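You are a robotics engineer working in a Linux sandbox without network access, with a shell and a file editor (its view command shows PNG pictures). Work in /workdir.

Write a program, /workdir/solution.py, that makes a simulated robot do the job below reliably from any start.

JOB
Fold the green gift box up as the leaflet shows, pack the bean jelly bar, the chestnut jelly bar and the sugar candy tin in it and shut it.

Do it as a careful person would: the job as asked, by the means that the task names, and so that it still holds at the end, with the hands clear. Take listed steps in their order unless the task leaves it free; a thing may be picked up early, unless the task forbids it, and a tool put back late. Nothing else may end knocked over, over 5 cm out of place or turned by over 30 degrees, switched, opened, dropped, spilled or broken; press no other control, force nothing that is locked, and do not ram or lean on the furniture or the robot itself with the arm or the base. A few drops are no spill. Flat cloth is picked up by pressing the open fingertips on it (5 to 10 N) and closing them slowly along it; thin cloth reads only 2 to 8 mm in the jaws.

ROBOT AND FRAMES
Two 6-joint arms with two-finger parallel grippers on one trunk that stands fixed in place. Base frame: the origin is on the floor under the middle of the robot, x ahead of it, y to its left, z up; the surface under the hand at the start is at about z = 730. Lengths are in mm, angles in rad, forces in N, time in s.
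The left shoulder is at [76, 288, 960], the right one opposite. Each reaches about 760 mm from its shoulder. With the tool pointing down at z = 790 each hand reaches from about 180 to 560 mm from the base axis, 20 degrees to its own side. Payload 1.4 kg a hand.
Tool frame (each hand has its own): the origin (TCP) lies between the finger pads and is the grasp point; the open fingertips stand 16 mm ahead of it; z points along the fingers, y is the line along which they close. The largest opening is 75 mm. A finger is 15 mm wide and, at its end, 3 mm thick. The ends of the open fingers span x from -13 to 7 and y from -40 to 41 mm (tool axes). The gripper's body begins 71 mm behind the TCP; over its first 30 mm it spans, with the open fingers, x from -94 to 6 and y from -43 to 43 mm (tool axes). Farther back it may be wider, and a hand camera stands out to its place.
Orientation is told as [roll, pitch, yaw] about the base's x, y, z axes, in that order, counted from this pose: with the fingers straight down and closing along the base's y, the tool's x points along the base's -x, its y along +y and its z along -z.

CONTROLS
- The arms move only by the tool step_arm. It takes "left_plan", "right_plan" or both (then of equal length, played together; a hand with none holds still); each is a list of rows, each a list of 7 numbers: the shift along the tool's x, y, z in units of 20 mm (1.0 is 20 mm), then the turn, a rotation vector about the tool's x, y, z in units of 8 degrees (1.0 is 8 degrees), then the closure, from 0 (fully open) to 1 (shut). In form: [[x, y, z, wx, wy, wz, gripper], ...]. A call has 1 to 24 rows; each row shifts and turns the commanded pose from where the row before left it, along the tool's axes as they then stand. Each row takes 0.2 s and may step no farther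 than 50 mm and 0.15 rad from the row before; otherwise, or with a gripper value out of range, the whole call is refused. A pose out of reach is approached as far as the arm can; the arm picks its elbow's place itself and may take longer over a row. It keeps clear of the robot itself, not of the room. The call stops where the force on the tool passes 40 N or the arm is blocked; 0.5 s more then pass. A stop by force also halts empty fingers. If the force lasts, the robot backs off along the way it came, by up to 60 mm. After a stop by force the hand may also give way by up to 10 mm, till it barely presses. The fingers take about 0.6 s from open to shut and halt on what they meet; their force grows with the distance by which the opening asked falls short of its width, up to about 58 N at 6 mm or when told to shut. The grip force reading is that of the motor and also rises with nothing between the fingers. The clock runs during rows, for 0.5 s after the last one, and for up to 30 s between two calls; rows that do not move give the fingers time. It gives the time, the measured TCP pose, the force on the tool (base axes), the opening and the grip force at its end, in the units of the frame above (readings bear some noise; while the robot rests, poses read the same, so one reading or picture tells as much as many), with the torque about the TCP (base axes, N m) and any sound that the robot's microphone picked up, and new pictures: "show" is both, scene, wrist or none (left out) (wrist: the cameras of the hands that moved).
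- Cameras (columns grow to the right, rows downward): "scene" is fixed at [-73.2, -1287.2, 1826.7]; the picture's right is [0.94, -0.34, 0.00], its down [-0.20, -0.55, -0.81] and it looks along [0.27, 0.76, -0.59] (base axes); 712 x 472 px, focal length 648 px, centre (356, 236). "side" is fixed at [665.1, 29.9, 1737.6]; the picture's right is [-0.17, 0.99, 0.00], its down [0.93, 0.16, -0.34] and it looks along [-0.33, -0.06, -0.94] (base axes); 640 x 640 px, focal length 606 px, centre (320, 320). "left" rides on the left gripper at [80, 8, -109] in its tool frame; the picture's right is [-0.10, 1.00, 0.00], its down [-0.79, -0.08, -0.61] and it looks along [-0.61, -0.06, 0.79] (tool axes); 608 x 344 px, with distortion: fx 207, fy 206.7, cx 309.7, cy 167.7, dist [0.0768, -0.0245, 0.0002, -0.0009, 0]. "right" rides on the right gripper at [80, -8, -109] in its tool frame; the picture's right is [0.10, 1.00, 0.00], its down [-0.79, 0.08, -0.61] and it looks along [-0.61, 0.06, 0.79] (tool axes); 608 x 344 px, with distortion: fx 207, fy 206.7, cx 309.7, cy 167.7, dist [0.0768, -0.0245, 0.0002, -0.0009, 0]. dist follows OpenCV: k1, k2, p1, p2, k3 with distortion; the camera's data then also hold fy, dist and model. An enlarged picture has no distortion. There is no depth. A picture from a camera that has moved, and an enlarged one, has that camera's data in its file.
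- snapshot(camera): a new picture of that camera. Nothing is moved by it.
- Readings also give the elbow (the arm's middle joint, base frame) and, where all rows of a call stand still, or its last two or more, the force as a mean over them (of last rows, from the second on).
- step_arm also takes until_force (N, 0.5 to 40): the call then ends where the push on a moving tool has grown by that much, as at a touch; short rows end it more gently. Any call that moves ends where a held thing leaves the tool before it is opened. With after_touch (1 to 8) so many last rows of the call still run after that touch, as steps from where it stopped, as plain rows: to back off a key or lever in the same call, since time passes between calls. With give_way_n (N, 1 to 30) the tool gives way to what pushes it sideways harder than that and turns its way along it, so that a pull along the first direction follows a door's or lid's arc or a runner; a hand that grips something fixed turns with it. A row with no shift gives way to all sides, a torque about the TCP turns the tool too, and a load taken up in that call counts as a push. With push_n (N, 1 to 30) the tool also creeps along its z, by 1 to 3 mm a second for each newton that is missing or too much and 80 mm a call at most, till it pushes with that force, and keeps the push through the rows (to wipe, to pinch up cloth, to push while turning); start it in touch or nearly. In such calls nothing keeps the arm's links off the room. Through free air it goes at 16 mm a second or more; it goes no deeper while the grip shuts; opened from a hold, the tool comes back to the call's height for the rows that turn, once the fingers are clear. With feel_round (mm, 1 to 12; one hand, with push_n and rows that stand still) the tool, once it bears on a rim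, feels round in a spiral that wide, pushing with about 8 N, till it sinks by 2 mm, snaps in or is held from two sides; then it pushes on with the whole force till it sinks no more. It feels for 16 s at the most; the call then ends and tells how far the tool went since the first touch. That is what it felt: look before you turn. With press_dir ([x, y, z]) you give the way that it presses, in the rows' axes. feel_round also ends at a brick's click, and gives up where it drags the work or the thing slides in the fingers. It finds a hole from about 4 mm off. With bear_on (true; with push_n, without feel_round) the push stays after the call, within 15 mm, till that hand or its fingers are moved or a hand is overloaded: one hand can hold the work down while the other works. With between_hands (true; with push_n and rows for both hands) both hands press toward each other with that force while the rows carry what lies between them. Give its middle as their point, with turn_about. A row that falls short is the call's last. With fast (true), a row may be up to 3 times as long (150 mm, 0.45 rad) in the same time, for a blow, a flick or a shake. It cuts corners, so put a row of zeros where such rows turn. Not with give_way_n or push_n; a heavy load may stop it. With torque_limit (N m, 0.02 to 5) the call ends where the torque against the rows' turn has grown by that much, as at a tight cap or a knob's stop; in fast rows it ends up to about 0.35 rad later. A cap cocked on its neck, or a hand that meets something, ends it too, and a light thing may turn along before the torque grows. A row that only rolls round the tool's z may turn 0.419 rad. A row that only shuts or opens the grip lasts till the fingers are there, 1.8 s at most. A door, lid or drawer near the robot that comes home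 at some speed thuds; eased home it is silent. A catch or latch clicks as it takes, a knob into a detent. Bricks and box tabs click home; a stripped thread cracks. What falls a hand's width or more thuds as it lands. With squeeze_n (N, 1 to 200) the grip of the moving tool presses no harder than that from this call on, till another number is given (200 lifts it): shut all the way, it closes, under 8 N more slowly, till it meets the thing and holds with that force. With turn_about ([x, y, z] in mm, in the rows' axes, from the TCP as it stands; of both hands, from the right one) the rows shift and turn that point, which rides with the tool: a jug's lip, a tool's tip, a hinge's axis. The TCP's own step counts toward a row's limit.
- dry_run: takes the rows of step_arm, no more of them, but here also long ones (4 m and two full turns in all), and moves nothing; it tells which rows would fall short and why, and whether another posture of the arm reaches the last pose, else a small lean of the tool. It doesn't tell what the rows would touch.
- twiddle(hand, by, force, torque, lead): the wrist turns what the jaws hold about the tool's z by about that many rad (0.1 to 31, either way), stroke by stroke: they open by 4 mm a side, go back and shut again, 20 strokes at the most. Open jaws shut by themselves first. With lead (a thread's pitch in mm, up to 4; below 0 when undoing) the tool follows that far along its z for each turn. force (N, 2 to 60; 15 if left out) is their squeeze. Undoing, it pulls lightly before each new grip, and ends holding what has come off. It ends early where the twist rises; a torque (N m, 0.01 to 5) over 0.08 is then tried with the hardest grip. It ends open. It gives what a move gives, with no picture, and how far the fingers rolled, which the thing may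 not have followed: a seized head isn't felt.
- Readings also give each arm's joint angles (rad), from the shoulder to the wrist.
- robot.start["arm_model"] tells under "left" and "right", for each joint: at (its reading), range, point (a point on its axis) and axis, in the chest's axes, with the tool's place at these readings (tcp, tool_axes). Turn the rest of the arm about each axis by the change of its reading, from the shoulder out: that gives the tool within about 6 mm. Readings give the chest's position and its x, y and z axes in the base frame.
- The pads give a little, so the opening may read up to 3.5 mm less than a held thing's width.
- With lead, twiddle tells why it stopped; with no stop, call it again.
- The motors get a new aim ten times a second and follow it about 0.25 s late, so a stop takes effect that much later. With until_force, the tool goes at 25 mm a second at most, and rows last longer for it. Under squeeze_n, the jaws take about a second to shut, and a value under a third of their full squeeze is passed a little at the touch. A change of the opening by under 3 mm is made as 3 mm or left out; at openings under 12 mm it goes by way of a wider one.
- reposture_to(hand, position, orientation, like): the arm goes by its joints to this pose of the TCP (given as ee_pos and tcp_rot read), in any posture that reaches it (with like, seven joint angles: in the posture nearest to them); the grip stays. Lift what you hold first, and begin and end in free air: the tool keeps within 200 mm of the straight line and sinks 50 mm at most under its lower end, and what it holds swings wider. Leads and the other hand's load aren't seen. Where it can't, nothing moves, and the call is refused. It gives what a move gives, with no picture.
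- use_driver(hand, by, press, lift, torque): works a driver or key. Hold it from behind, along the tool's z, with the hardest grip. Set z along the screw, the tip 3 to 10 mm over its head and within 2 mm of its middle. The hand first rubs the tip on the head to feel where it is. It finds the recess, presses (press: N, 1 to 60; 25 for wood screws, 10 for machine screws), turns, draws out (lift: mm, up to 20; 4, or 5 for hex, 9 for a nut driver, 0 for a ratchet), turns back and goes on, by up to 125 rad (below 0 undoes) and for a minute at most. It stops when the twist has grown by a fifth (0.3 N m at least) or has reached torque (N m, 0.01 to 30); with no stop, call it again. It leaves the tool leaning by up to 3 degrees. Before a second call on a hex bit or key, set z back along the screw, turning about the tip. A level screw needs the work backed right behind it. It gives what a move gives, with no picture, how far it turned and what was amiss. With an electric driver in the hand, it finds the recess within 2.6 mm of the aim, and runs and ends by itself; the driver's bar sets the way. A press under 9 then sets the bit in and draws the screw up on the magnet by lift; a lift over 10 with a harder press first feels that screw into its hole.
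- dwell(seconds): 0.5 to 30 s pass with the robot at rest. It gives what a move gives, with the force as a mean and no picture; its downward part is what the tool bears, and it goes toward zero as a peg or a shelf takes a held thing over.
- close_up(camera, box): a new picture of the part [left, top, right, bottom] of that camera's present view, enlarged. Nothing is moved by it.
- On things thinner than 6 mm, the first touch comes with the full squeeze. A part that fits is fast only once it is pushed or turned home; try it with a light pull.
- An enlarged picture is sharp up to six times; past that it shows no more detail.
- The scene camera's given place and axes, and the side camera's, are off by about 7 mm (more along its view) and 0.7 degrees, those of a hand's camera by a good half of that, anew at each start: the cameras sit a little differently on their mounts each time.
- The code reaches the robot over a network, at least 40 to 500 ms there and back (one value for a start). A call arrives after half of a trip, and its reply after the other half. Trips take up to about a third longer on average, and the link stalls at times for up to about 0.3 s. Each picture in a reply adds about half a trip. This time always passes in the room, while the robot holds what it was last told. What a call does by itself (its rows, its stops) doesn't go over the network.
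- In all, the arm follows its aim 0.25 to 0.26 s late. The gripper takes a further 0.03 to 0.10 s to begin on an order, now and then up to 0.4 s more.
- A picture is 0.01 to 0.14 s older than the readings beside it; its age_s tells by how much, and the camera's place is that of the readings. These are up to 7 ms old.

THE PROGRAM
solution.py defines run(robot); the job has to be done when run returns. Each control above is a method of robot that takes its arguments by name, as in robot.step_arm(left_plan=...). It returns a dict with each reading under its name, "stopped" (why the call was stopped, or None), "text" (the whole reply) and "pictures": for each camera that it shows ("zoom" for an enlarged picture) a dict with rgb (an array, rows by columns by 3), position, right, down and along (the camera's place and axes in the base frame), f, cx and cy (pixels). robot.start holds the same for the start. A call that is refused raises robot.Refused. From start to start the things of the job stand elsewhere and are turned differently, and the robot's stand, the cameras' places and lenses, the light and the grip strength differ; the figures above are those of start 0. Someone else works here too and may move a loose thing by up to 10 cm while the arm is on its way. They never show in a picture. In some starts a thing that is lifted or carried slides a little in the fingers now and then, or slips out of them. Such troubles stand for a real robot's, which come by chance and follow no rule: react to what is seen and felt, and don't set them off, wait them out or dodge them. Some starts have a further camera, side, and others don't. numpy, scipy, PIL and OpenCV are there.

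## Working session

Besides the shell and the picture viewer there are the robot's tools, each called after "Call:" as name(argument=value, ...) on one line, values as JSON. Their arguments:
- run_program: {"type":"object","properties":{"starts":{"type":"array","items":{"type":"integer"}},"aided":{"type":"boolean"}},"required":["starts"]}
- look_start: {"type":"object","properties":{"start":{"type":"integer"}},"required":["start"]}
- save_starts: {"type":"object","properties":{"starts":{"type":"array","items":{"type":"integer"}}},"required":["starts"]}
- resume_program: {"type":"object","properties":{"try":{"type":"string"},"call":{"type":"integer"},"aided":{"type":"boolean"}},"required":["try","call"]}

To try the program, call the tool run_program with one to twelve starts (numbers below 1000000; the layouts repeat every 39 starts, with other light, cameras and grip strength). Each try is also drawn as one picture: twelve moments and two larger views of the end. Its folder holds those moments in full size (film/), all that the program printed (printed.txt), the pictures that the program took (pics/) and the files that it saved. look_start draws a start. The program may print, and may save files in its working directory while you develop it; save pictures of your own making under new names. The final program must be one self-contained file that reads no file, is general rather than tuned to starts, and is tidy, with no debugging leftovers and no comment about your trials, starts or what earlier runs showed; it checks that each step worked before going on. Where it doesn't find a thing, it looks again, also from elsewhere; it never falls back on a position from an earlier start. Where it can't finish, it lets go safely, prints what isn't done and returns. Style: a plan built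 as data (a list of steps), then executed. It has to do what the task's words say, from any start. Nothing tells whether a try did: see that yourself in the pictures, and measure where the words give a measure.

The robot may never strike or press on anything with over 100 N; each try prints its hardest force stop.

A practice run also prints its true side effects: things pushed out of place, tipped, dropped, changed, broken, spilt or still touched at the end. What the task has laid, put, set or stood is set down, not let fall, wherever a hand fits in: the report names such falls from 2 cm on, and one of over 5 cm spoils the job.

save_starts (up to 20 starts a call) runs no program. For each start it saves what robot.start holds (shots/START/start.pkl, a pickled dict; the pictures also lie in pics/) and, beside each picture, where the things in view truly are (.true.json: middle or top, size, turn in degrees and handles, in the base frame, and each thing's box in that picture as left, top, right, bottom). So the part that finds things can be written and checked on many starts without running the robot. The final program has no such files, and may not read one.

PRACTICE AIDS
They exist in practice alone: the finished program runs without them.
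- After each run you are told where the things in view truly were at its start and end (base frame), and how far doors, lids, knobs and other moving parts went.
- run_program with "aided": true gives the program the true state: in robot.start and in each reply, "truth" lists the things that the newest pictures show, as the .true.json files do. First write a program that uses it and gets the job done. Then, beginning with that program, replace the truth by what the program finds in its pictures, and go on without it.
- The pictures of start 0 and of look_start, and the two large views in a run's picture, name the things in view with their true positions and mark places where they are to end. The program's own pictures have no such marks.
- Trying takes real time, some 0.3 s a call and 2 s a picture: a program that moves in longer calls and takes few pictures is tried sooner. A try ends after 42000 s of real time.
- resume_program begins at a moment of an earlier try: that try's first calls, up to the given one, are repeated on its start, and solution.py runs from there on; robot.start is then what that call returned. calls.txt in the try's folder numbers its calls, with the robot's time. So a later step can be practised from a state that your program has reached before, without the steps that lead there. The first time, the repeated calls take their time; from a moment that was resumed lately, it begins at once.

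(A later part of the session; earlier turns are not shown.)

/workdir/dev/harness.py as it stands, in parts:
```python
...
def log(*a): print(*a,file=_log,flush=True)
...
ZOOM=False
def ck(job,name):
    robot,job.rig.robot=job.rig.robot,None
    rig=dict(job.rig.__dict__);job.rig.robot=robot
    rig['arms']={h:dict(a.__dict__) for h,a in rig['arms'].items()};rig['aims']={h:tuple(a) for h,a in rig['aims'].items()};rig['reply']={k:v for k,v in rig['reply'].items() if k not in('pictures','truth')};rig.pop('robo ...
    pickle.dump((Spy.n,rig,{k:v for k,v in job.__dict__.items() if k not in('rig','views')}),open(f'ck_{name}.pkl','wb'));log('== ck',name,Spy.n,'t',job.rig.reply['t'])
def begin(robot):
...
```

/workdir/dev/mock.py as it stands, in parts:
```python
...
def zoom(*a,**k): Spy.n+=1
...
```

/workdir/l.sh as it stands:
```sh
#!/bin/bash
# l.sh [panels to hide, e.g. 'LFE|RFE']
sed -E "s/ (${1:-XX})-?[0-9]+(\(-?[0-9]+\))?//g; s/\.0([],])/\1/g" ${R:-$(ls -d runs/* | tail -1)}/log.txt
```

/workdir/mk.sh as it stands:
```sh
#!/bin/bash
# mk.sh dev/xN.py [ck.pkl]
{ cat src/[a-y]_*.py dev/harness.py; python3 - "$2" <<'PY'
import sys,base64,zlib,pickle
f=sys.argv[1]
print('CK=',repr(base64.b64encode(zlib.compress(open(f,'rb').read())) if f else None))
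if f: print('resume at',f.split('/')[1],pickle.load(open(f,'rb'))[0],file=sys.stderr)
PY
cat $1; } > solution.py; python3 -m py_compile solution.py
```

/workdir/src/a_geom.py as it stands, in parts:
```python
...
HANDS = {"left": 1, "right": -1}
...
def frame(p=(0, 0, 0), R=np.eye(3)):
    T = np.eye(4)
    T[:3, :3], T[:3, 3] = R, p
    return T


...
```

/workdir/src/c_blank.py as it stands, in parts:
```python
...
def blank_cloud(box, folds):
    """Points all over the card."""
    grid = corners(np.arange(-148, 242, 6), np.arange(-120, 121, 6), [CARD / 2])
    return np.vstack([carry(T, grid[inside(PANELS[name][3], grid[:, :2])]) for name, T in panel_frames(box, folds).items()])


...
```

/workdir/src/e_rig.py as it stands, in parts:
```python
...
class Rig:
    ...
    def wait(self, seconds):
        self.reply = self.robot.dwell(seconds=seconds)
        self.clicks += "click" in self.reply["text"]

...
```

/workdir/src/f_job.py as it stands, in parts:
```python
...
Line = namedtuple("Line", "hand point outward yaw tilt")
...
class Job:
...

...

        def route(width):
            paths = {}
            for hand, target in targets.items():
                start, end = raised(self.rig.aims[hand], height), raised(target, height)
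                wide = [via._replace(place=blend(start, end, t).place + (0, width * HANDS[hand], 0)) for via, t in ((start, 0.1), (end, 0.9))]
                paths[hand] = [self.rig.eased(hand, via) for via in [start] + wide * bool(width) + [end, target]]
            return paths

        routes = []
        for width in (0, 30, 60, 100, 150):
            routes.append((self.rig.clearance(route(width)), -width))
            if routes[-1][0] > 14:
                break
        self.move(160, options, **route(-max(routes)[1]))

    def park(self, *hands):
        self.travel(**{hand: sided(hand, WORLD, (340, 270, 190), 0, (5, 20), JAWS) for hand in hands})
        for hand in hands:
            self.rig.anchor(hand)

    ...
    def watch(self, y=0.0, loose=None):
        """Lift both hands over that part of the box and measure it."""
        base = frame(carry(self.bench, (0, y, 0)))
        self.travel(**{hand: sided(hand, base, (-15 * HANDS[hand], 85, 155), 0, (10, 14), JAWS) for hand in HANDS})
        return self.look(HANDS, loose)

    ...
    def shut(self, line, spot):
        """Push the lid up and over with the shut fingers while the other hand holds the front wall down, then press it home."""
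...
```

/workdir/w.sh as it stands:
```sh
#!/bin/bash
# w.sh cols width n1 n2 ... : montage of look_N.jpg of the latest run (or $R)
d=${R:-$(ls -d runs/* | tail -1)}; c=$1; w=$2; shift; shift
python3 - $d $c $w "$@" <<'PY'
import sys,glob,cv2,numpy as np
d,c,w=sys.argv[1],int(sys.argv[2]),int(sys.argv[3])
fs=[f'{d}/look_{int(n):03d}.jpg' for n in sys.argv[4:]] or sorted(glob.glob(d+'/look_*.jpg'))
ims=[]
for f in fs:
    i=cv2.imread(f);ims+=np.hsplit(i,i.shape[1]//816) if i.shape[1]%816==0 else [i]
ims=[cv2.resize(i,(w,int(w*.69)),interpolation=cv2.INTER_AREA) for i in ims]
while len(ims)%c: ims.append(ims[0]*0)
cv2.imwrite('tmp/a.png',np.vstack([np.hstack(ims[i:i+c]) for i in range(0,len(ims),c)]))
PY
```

```bash
cd /workdir; ./l.sh 'LFE|RFE|FW|IW|WT' | tail -n +19; ./w.sh 7 275
```

```text
== ck wset 265 t 686.6
   posture left 5 30 [-20.  20.]
    268 right at [171.6 110.    0.9] aim [170.  110.5   3.9] F [-0.7  1.7  2.4] gap 64.4
      steer 45 43 0.76 (2.4+1.5j) 1.0
      steer 63 53 0.83 (2.4+2.7j) 1.0
      steer 73 79 0.79 (1.2+4.6j) 1.0
      steer 99 97 0.8 (0.2+3.7j) 1.0
      steer 117 109 0.86 (-0.5+1.6j) 1.0
      steer 129 139 0.79 (-2.1+1.9j) 1.0
      steer 159 165 0.75 (-2.6+1.1j) 1.0
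    275 right at [171.9  55.5   9.5] aim [170.   58.8  10.3] F [ 1.3 -0.1  3.3] gap 64.4
    277 right at [170.5  96.   46.7] aim [169.9  95.7  48.4] F [-0.7  0.7 -0.9] gap 64.4
  look 281 hit 370/57 box [418.   84.3 729.8] [   0.    -0.  -102.9] ([432, 84, 732], 257, 0) LS90 LBE92(89) LW99(98) RS91(90) RBE75(76) RW16
   posture right 7 0 [  0. -30.]
    284 left at [ 154.  -118.6    4.8] aim [ 156.  -113.7    3.8] F [-1.1 -2.9  5.4] gap 63.1
      steer 36 24 0.83 (-0+1.8j) 5.0
      steer 44 26 0.95 3.8j 5.0
      steer 46 38 1.0 (3.4+1.7j) 5.0
      steer 58 42 1.11 (3.7+2.9j) 5.0
      steer 62 48 1.2 (4.4+3.8j) 5.0
      steer 68 56 1.28 (4.5+4.9j) 5.0
      steer 76 102 1.11 (-1+6.3j) 5.0
      steer 122 142 0.97 (-4.1+3.4j) 5.0
      steer 160 166 0.94 (-1.8+0.6j) 5.0
    293 left at [157.7 -56.1   8.8] aim [156.  -58.7  10. ] F [-1.9 -5.8  5.6] gap 63.1
    295 left at [156.8 -93.9  46. ] aim [156.  -95.6  48.3] F [-0.3  0.8 -0.8] gap 63.1
  look 299 hit 354/73 box [417.7  84.7 729.8] [   0.     0.  -102.9] ([432, 84, 732], 257, 0) FLAP3(1) LS90(89) LBE91(89) LW100(98) RS91(90) RBE75(76) RW102
== ck wings 299 t 780.9
   posture right 8 0 [-20. -30.]
    302 left at [-30.2 -81.6  17.4] aim [-30.  -82.   20.2] F [-0.3  0.3  0.5] gap 2.1
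    304 left at [  0.8 -81.7  79.4] aim [ 13.4 -82.   80.3] F [-5.5 -4.3 -0. ] gap 2.3
    306 left at [-29.5 -80.9  25. ] aim [-28.  -82.   27.9] F [ 1.4  0.1 -1.1] gap 2.1
    308 left at [-23.6 -80.5  66.7] aim [-24.6 -82.   67.7] F [-0.5  0.1  0.5] gap 29.5
  look 312 hit 362/73 box [418.4  85.8 729.8] [   0.     0.  -102.6] ([433, 86, 731], 258, 0) BW4(4) LID4(2) LS90 LBE91(89) LW100(98) RS91(90) RBE77(78) RW102
== ck tip 312 t 814.4
   posture left 5 30 [-20.  20.]
    314 right at [236.6  29.4   3.1] aim [230.7  28.    3.8] F [ 2.6 -2.6  4. ] gap 39.9
  zoom 316 ([433, 86, 731], 258, 0) LS89 RS90 LBE89 RBE78 BW4 RW103 LID2 LW98
      steer 38 28 0.79 (4.2+1.3j) 3.0
      steer 48 52 0.77 (2.9+2.7j) 3.0
      steer 72 116 0.6 (-3.1+7.8j) 3.0
      steer 136 152 0.53 (-7.9+5.3j) 3.0
      steer 168 174 0.51 (-8.1+1.7j) 3.0
    322 right at [181.3  32.    7. ] aim [189.8  28.    7.3] F [-1.8  1.3  4. ] gap 39.8
  zoom 323 ([430, 89, 736], 259, 5) LS89 RS90 LBE89 RBE78 BW5 FLAP171 RW103 LW98
    325 right at [227.2  28.2  46.2] aim [227.2  28.   47.9] F [-0.6  1.3 -1.4] gap 40.0
  zoom 326 ([430, 89, 736], 259, 5) LS89 RS90 LBE89 RBE78 BW5 FLAP103 RW103 LW98
  look 330 hit 356/89 box [415.7  89.3 729.9] [   0.     0.  -100.9] ([430, 89, 731], 259, 0) BW3(5) LID3(0) FLAP102(103) LS90 LBE90(89) LW100(98) RS90(90) RBE77(78) RW102
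== ck flap 330 t 857.1
   posture left 5 0 [ 0. 10.]
    333 right at [226.5  15.    2.8] aim [209.6  15.    3.8] F [ 8.4 -1.1  7.1] gap 34.8
  zoom 334 ([430, 89, 731], 259, 0) LS89 RS90 RBE78 BW3 FLAP116 LW98
      steer 23 23 0.75 (-2+0.6j) 3.0
      steer 43 43 0.75 (0.2-2.6j) 3.0
      steer 63 63 0.75 (-1.4-0.7j) 3.0
      steer 83 81 0.77 (-0.5-0.1j) 3.0
      steer 86 83 0.81 (-1.5-0j) 3.0
    339 right at [ 74.4  16.6 131.3] aim [ 69.7  15.  132. ] F [ 3.6 -1.2 -0.7] gap 35.8
  zoom 340 ([430, 89, 731], 259, 0) LS89 RS89 RBE88 BW74 FLAP98 LID14 LW98
   !! 342 stopped in row 9 (right hand): the held thing left the tool; the commanded pose is now the measured one
    343 right at [137.1  16.1 163.6] aim [137.7  15.  164.7] F [-0.3  0.6 -0.4] gap 34.6
  zoom 344 ([431, 99, 731], 260, 0) LS89 RS89 LBE89 RBE86 BW37 FLAP103 LID7
  look 348 hit 221/71 box [416.4  99.5 729.9] [  -0.     0.  -100.5] ([431, 99, 731], 260, 0) BW39(37) LID4(7) FLAP102(103) LS90 LBE89(89) LW100(98) RS90(89) RBE84 RW102(103)
== ck bw 348 t 896.6
   posture left 13 0 [10. 40.]
    351 right at [ 33.2  -2.7 148. ] aim [ 49.5  -0.1 128.1] F [ 1.3 -1.9  3.6] gap 0.0
  zoom 352 ([428, 105, 731], 261, 0) LS89 RS89 BW83 FLAP110 RW103 LID20 LW98
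    353 right at [-21.4  -0.5  69.7] aim [-19.5  -0.1  76.2] F [-6.2  4.8 -0.4] gap 0.0
  zoom 354 ([428, 105, 732], 261, 0) LS89 RS89 LBE90 RBE86 BW39 LID7 LW98
    355 right at [-20.6  -2.   42.3] aim [-25.4  -0.   58.9] F [-0.4  0.8  1.2] gap 0.0
  zoom 356 ([428, 105, 732], 261, 0) LS89 RS89 LBE90 RBE86 BW39 LID7 LW98
    357 right at [-2.4 -9.9  2.7] aim [-27.5  -0.   43.9] F [ 6.9 -4.9  1.6] gap 0.0
  zoom 358 ([428, 105, 732], 261, 0) LS89 RS89 LBE90 RBE86 BW39 RW103 LID7
    360 right at [-0.4 -9.3  1.6] aim [-27.5  -0.   43.9] F [ 0.2 -0.2  5.8] gap 0.0
  zoom 361 ([428, 105, 731], 261, 0) LS89 RS89 LBE90 RBE86 BW39 RW103 LID7
    362 right at [-26.6  -2.5 112.9] aim [-27.5  -0.1 110.1] F [-1.   0.7 -0.3] gap 0.0
  zoom 363 ([428, 105, 732], 261, 0) LS89 RS89 LBE90 RBE86 BW39 LID7 LW98
  look 366 hit 79/36 box [413.8 105.8 730. ] [  0.   -0.  -98.3] ([428, 105, 732], 261, 0) BW90(39) LID89(7) FLAP102(103) LS91 LBE89(90) LW100(98) RS90(89) RBE84 RW102(103)
  zoom 368 ([428, 105, 732], 261, 0) RS89 LBE90 BW39 FLAP103 RW103 LID7 LW98
  zoom 370 ([428, 105, 732], 261, 0) RS89 LBE90 BW39 FLAP103 RW103 LID7 LW98
== ck shut 370 t 954.7
```

View /workdir/tmp/a.png

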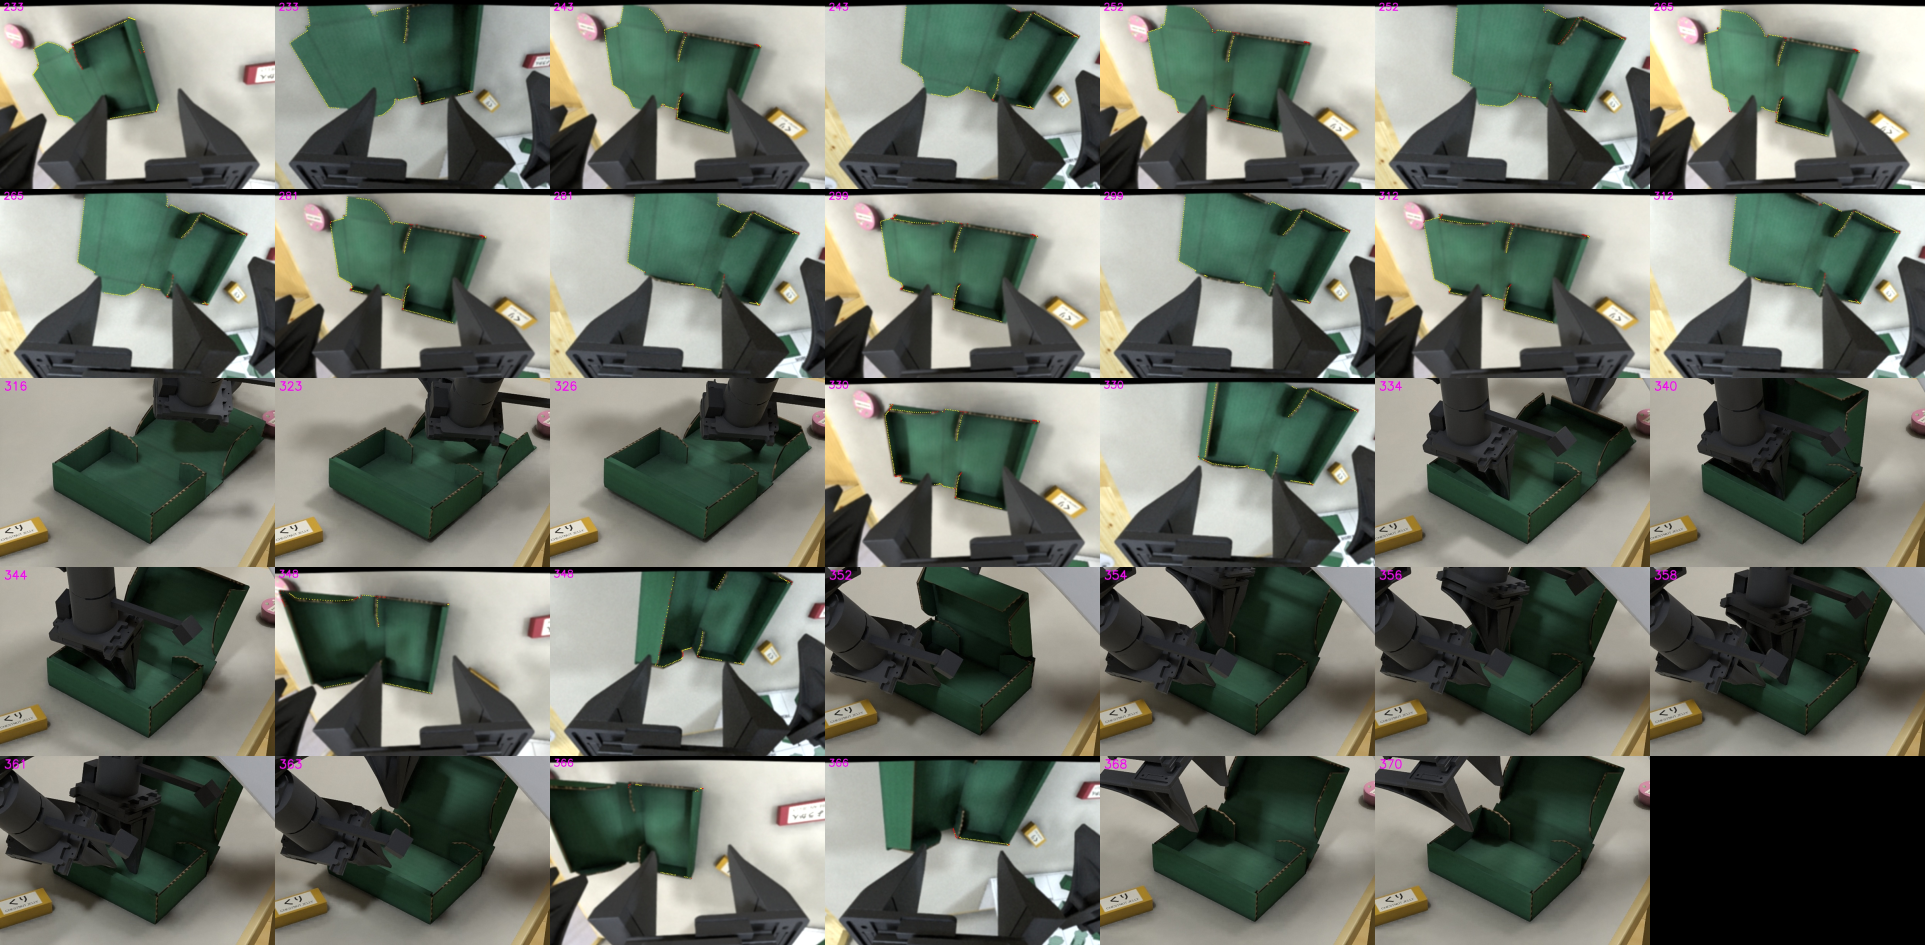

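```bash
cd /workdir
python3 - <<'E'
s=open('src/f_job.py').read()
s=s.replace('''    def travel(self, height=75, options=None, **targets):
        """Go up, across at that height and down to the targets, swinging as wide as keeps the hands apart."""
''','''    def travel(self, options=None, **targets):
        """Go up, across above the card and down to the targets, swinging as wide as keeps the hands apart."""
        height = max(75, blank_cloud(frame(), self.folds)[:, 2].max() + 30)

''')
open('src/f_job.py','w').write(s)
E
cat > dev/x19.py <<'E'
def run(robot):
    global ZOOM
    job=begin(robot);rig=job.rig;ZOOM=True
    try:
        job.park(*HANDS);job.watch(0,{'back wall':(10,90)})
        job.shut(Line('right',(0,-59.2),(0,-1),0,0),(-20,55.5,45))
        job.folds.update({'back wall':90,'lid':90});job.watch(0)
        for _ in range(2): rig.wait(10);zoom(job)
        ck(job,'shut')
    except Halted as e: log('HALT',e)
E
./mk.sh dev/x19.py runs/059_start17/ck_bw.pkl && python3 dev/mock.py | tail -12
```

```text
call 368 {'rightq': (-12, array([ 42.,  65.,  36.,  63.,  12., -54.]))}
mock ok t=955resume at 059_start17 348
```

Call:
resume_program(try="059_start17", call=348, aided=true)

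```text
start 17: the program ran to its end; ended at 966 s after 29 calls; force stops 0; side effects: none; picture: runs/060_start17/film.png
truly, at the start (base frame, mm): green gift box middle [393.0, 41.0, 731.0], turned -78.0 degrees; bean jelly bar middle [400.0, 340.0, 739.0], turned -83.0 degrees; green gift box inside top [394.0, 41.0, 733.0], turned -78.0 degrees; chestnut jelly bar middle [511.0, 240.0, 739.0], turned -125.0 degrees; sugar candy tin middle [324.0, -154.0, 739.0], turned -108.0 degrees; green gift box inner wall middle [268.0, 15.0, 731.0], turned to -0.0 degrees (shut 90.0, open 0.0); green gift box wall top middle [291.0, 20.0, 731.0], turned to -0.0 degrees (shut 90.0, open 0.0); green gift box front wall middle [315.0, 25.0, 731.0], turned to -0.0 degrees (shut 90.0, open 0.0); green gift box right front ear middle [333.0, -75.0, 731.0], turned to -0.0 degrees (shut 90.0, open 0.0); green gift box left side middle [372.0, 141.0, 731.0], turned to 0.0 degrees (shut 90.0, open 0.0); green gift box left back ear middle [450.0, 157.0, 731.0], turned to 0.0 degrees (shut 90.0, open 0.0); green gift box left front ear middle [293.0, 124.0, 731.0], turned to -0.0 degrees (shut 90.0, open 0.0); green gift box right side middle [413.0, -59.0, 731.0], turned to 0.0 degrees (shut 90.0, open 0.0); green gift box left lid wing middle [528.0, 162.0, 731.0], turned to 0.0 degrees (shut 90.0, open 0.0); green gift box back wall middle [471.0, 57.0, 731.0], turned to -0.0 degrees (shut 90.0, open 0.0); green gift box right back ear middle [491.0, -43.0, 731.0], turned to 0.0 degrees (shut 90.0, open 0.0)
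truly, at the end (base frame, mm): green gift box middle [443.0, 150.0, 731.0], turned 171.0 degrees; bean jelly bar middle [400.0, 340.0, 739.0], turned -83.0 degrees; green gift box inside top [443.0, 149.0, 733.0], turned 171.0 degrees; chestnut jelly bar middle [511.0, 242.0, 739.0], turned -127.0 degrees; sugar candy tin middle [311.0, -160.0, 739.0], turned -106.0 degrees; green gift box lid flap middle [438.0, 115.0, 859.0], turned to 99.8 degrees (shut 90.0, open 0.0); green gift box lid middle [433.0, 84.0, 815.0], turned to 56.0 degrees (shut 90.0, open 0.0); green gift box right lid wing middle [362.0, 110.0, 813.0], turned to 102.8 degrees (shut 90.0, open 0.0); green gift box left lid wing middle [509.0, 88.0, 813.0], turned to 98.0 degrees (shut 90.0, open 0.0); green gift box wall top middle [451.0, 206.0, 773.0], turned to 88.4 degrees (shut 90.0, open 0.0); green gift box inner wall middle [450.0, 202.0, 753.0], turned to 90.6 degrees (shut 90.0, open 0.0); green gift box front wall middle [452.0, 209.0, 752.0], turned to 89.3 degrees (shut 90.0, open 0.0); green gift box right side middle [362.0, 162.0, 752.0], turned to 89.6 degrees (shut 90.0, open 0.0); green gift box back wall middle [432.0, 80.0, 748.0], turned to 52.6 degrees (shut 90.0, open 0.0); green gift box left back ear middle [492.0, 86.0, 752.0], turned to 88.1 degrees (shut 90.0, open 0.0); green gift box right back ear middle [377.0, 103.0, 752.0], turned to 86.5 degrees (shut 90.0, open 0.0)
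truly, parts that move: green gift box inner wall turns from 90 (shut) to 0 (open) degrees: -0 at the start, -0 to 97.1 on the way, 90.6 at the end; green gift box wall top turns from 90 (shut) to 0 (open) degrees: -0 at the start, -0 to 88.5 on the way, 88.4 at the end; green gift box front wall turns from 90 (shut) to 0 (open) degrees: -0 at the start, -0 to 89.5 on the way, 89.3 at the end; green gift box right front ear turns from 90 (shut) to 0 (open) degrees: -0 at the start, -0 to 89.5 on the way, 89.5 at the end; green gift box left side turns from 90 (shut) to 0 (open) degrees: 0 at the start, 0 to 89.6 on the way, 89.6 at the end; green gift box left back ear turns from 90 (shut) to 0 (open) degrees: 0 at the start, 0 to 90.9 on the way, 88.1 at the end; green gift box left front ear turns from 90 (shut) to 0 (open) degrees: -0 at the start, -0 to -0 on the way, -0 at the end; green gift box right side turns from 90 (shut) to 0 (open) degrees: 0 at the start, 0 to 90.4 on the way, 89.6 at the end
```

```bash
cd /workdir; ./l.sh 'LFE|RFE|FW|IW|WT'; ./w.sh 4 450
```

```text
  look 354 hit 238/46 box [415.9  99.3 729.9] [  -0.     0.  -100.4] ([431, 99, 731], 260, 0) BW37(37) LID7(7) FLAP104(103) LS90 LBE89(89) LW99(98) RS90 RBE86(86) RW102(103)
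   posture left 14 0 [10. 40.]
    357 right at [ 43.2   1.2 130.3] aim [ 45.9  -0.  127.5] F [ 1.9 -0.5 -0.8] gap 0.0
  zoom 359 ([431, 99, 732], 260, 0) RS89 FLAP103 LID14 RW103 LW98 LS89 BW88
    360 right at [-22.4   0.5  74.8] aim [-19.5  -0.   76.2] F [ 1.7 -1.3  1.2] gap 0.0
  zoom 361 ([431, 100, 732], 260, 0) RS89 FLAP103 LID68 RW103 LW98 LS89 BW91
    362 right at [-25.6  -0.   48.3] aim [-25.4  -0.   58.9] F [-0.3  0.1  1.5] gap 0.0
  zoom 363 ([431, 100, 732], 260, 0) RS89 FLAP102 LID86 RW103 LW98 LS89 BW91
    364 right at [-23.5  -0.1  36.5] aim [-27.5  -0.   43.9] F [-2.5  1.5  8.5] gap 0.0
  zoom 365 ([431, 100, 731], 260, 0) RS90 FLAP103 LID94 RW103 LW98 LS90 BW91
    367 right at [-22.9  -1.2  34.9] aim [-27.5  -0.   43.9] F [-0.5  0.3 13.1] gap 0.0
  zoom 368 ([431, 100, 731], 260, 0) RS90 FLAP104 LID94 RW103 LW98 LS90 BW91
    369 right at [-25.   -1.5 117.9] aim [-27.5  -0.  110.1] F [ 0.5 -1.3  0.9] gap 0.0
  zoom 370 ([439, 138, 731], 259, 0) RS90 FLAP102 RBE88 LID62 RW103 LW98 BW68
  look 373 hit 48/76 box [425.  133.4 730. ] [  0.   -0.  -98.4] ([443, 150, 731], 261, 0) BW89(53) LID90(56) FLAP104(100) LS91 LBE89(88) LW99(98) RS90(90) RBE86(86) RW102(103)
  zoom 375 ([443, 150, 731], 261, 0) RS90 FLAP100 RBE86 LID56 RW103 LW98 LBE88 BW53
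  zoom 377 ([443, 150, 731], 261, 0) RS90 FLAP100 RBE86 LID56 RW103 LW98 LBE88 BW53
== ck shut 377 t 965.3
```

View /workdir/tmp/a.png

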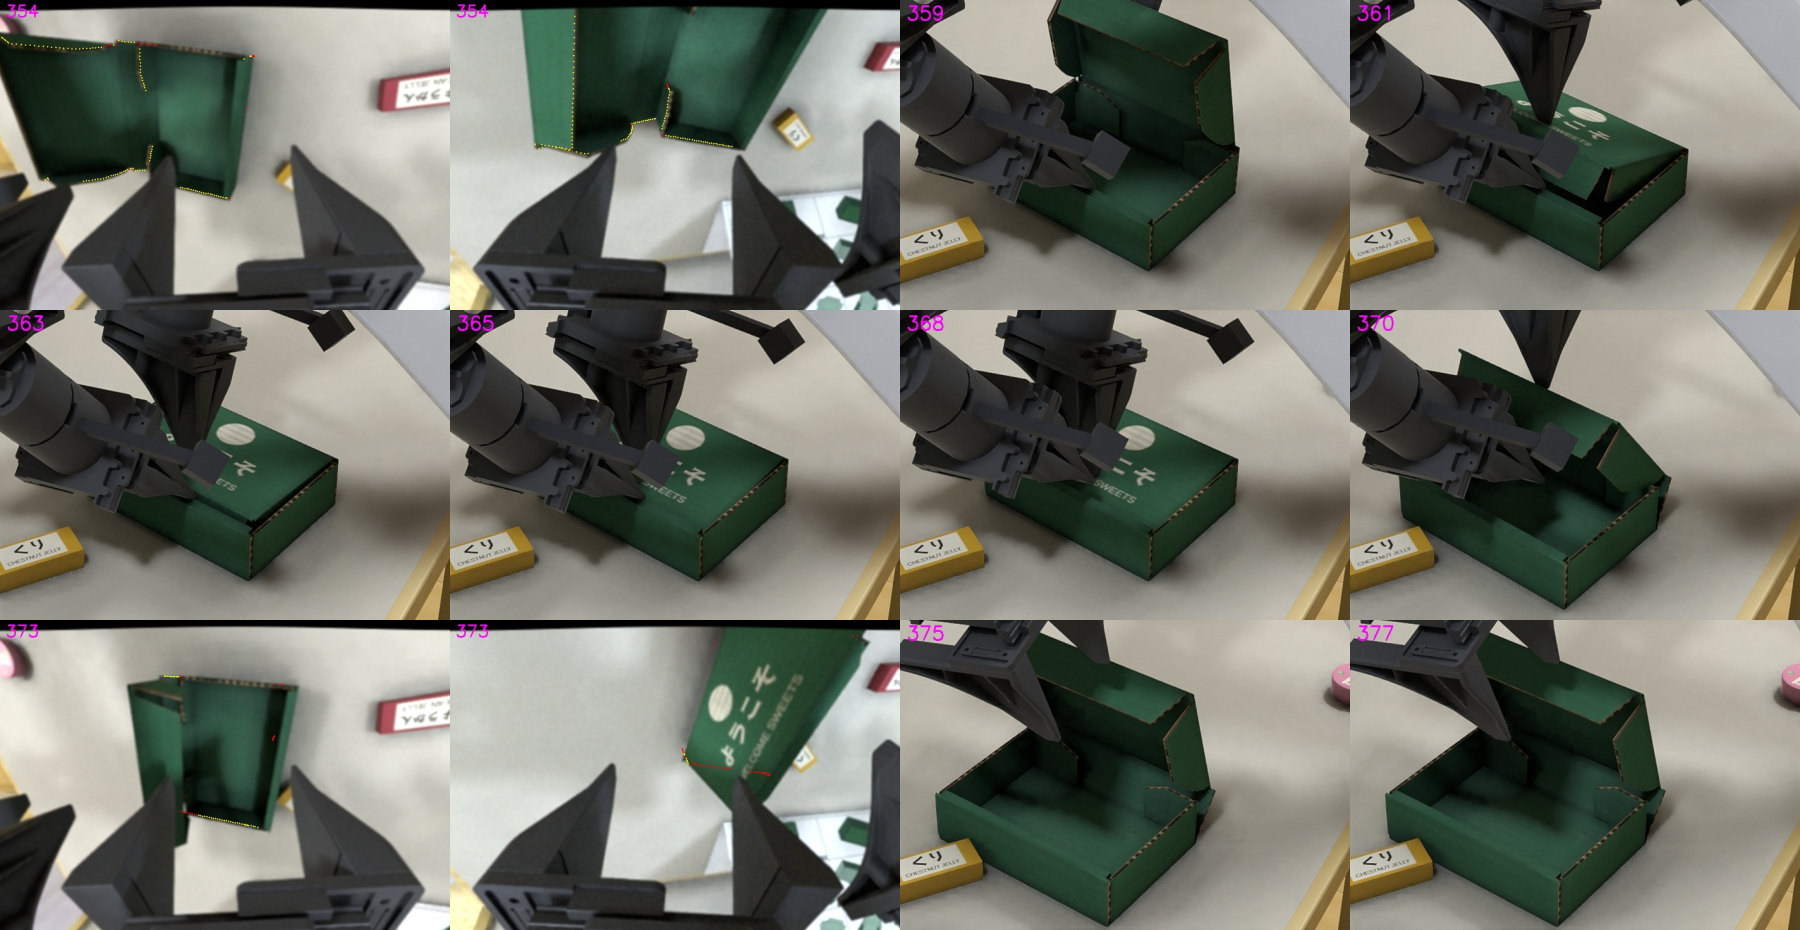

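```bash
cd /workdir && ls && wc -l src/* dev/* && cat mk.sh l.sh w.sh
```

```text
__pycache__
dev
l.sh
mk.sh
mont.py
pics
runs
shots
solution.py
src
start0
tmp
topview.py
v.sh
w.sh
    90 src/a_geom.py
   151 src/b_arm.py
   108 src/c_blank.py
   268 src/d_vision.py
   189 src/e_rig.py
   315 src/f_job.py
    14 dev/clear.py
    15 dev/e1.py
    25 dev/e2.py
    18 dev/e3.py
    20 dev/e4.py
    21 dev/e5.py
    66 dev/harness.py
   100 dev/lib0.py
    61 dev/mock.py
    14 dev/x1.py
    21 dev/x10.py
     7 dev/x11.py
     8 dev/x12.py
    11 dev/x13.py
     8 dev/x14.py
    13 dev/x15.py
    21 dev/x16.py
    23 dev/x17.py
    24 dev/x18.py
    10 dev/x19.py
    13 dev/x2.py
    18 dev/x3.py
    27 dev/x4.py
    31 dev/x5.py
    40 dev/x6.py
    26 dev/x7.py
    45 dev/x8.py
    11 dev/x9.py
    13 dev/x9a.py
  1845 total
#!/bin/bash
# mk.sh dev/xN.py [ck.pkl]
{ cat src/[a-y]_*.py dev/harness.py; python3 - "$2" <<'PY'
import sys,base64,zlib,pickle
f=sys.argv[1]
print('CK=',repr(base64.b64encode(zlib.compress(open(f,'rb').read())) if f else None))
if f: print('resume at',f.split('/')[1],pickle.load(open(f,'rb'))[0],file=sys.stderr)
PY
cat $1; } > solution.py; python3 -m py_compile solution.py
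#!/bin/bash
# l.sh [panels to hide, e.g. 'LFE|RFE']
sed -E "s/ (${1:-XX})-?[0-9]+(\(-?[0-9]+\))?//g; s/\.0([],])/\1/g" ${R:-$(ls -d runs/* | tail -1)}/log.txt
#!/bin/bash
# w.sh cols width n1 n2 ... : montage of look_N.jpg of the latest run (or $R)
d=${R:-$(ls -d runs/* | tail -1)}; c=$1; w=$2; shift; shift
python3 - $d $c $w "$@" <<'PY'
import sys,glob,cv2,numpy as np
d,c,w=sys.argv[1],int(sys.argv[2]),int(sys.argv[3])
fs=[f'{d}/look_{int(n):03d}.jpg' for n in sys.argv[4:]] or sorted(glob.glob(d+'/look_*.jpg'))
ims=[]
for f in fs:
    i=cv2.imread(f);ims+=np.hsplit(i,i.shape[1]//816) if i.shape[1]%816==0 else [i]
ims=[cv2.resize(i,(w,int(w*.69)),interpolation=cv2.INTER_AREA) for i in ims]
while len(ims)%c: ims.append(ims[0]*0)
cv2.imwrite('tmp/a.png',np.vstack([np.hstack(ims[i:i+c]) for i in range(0,len(ims),c)]))
PY
```

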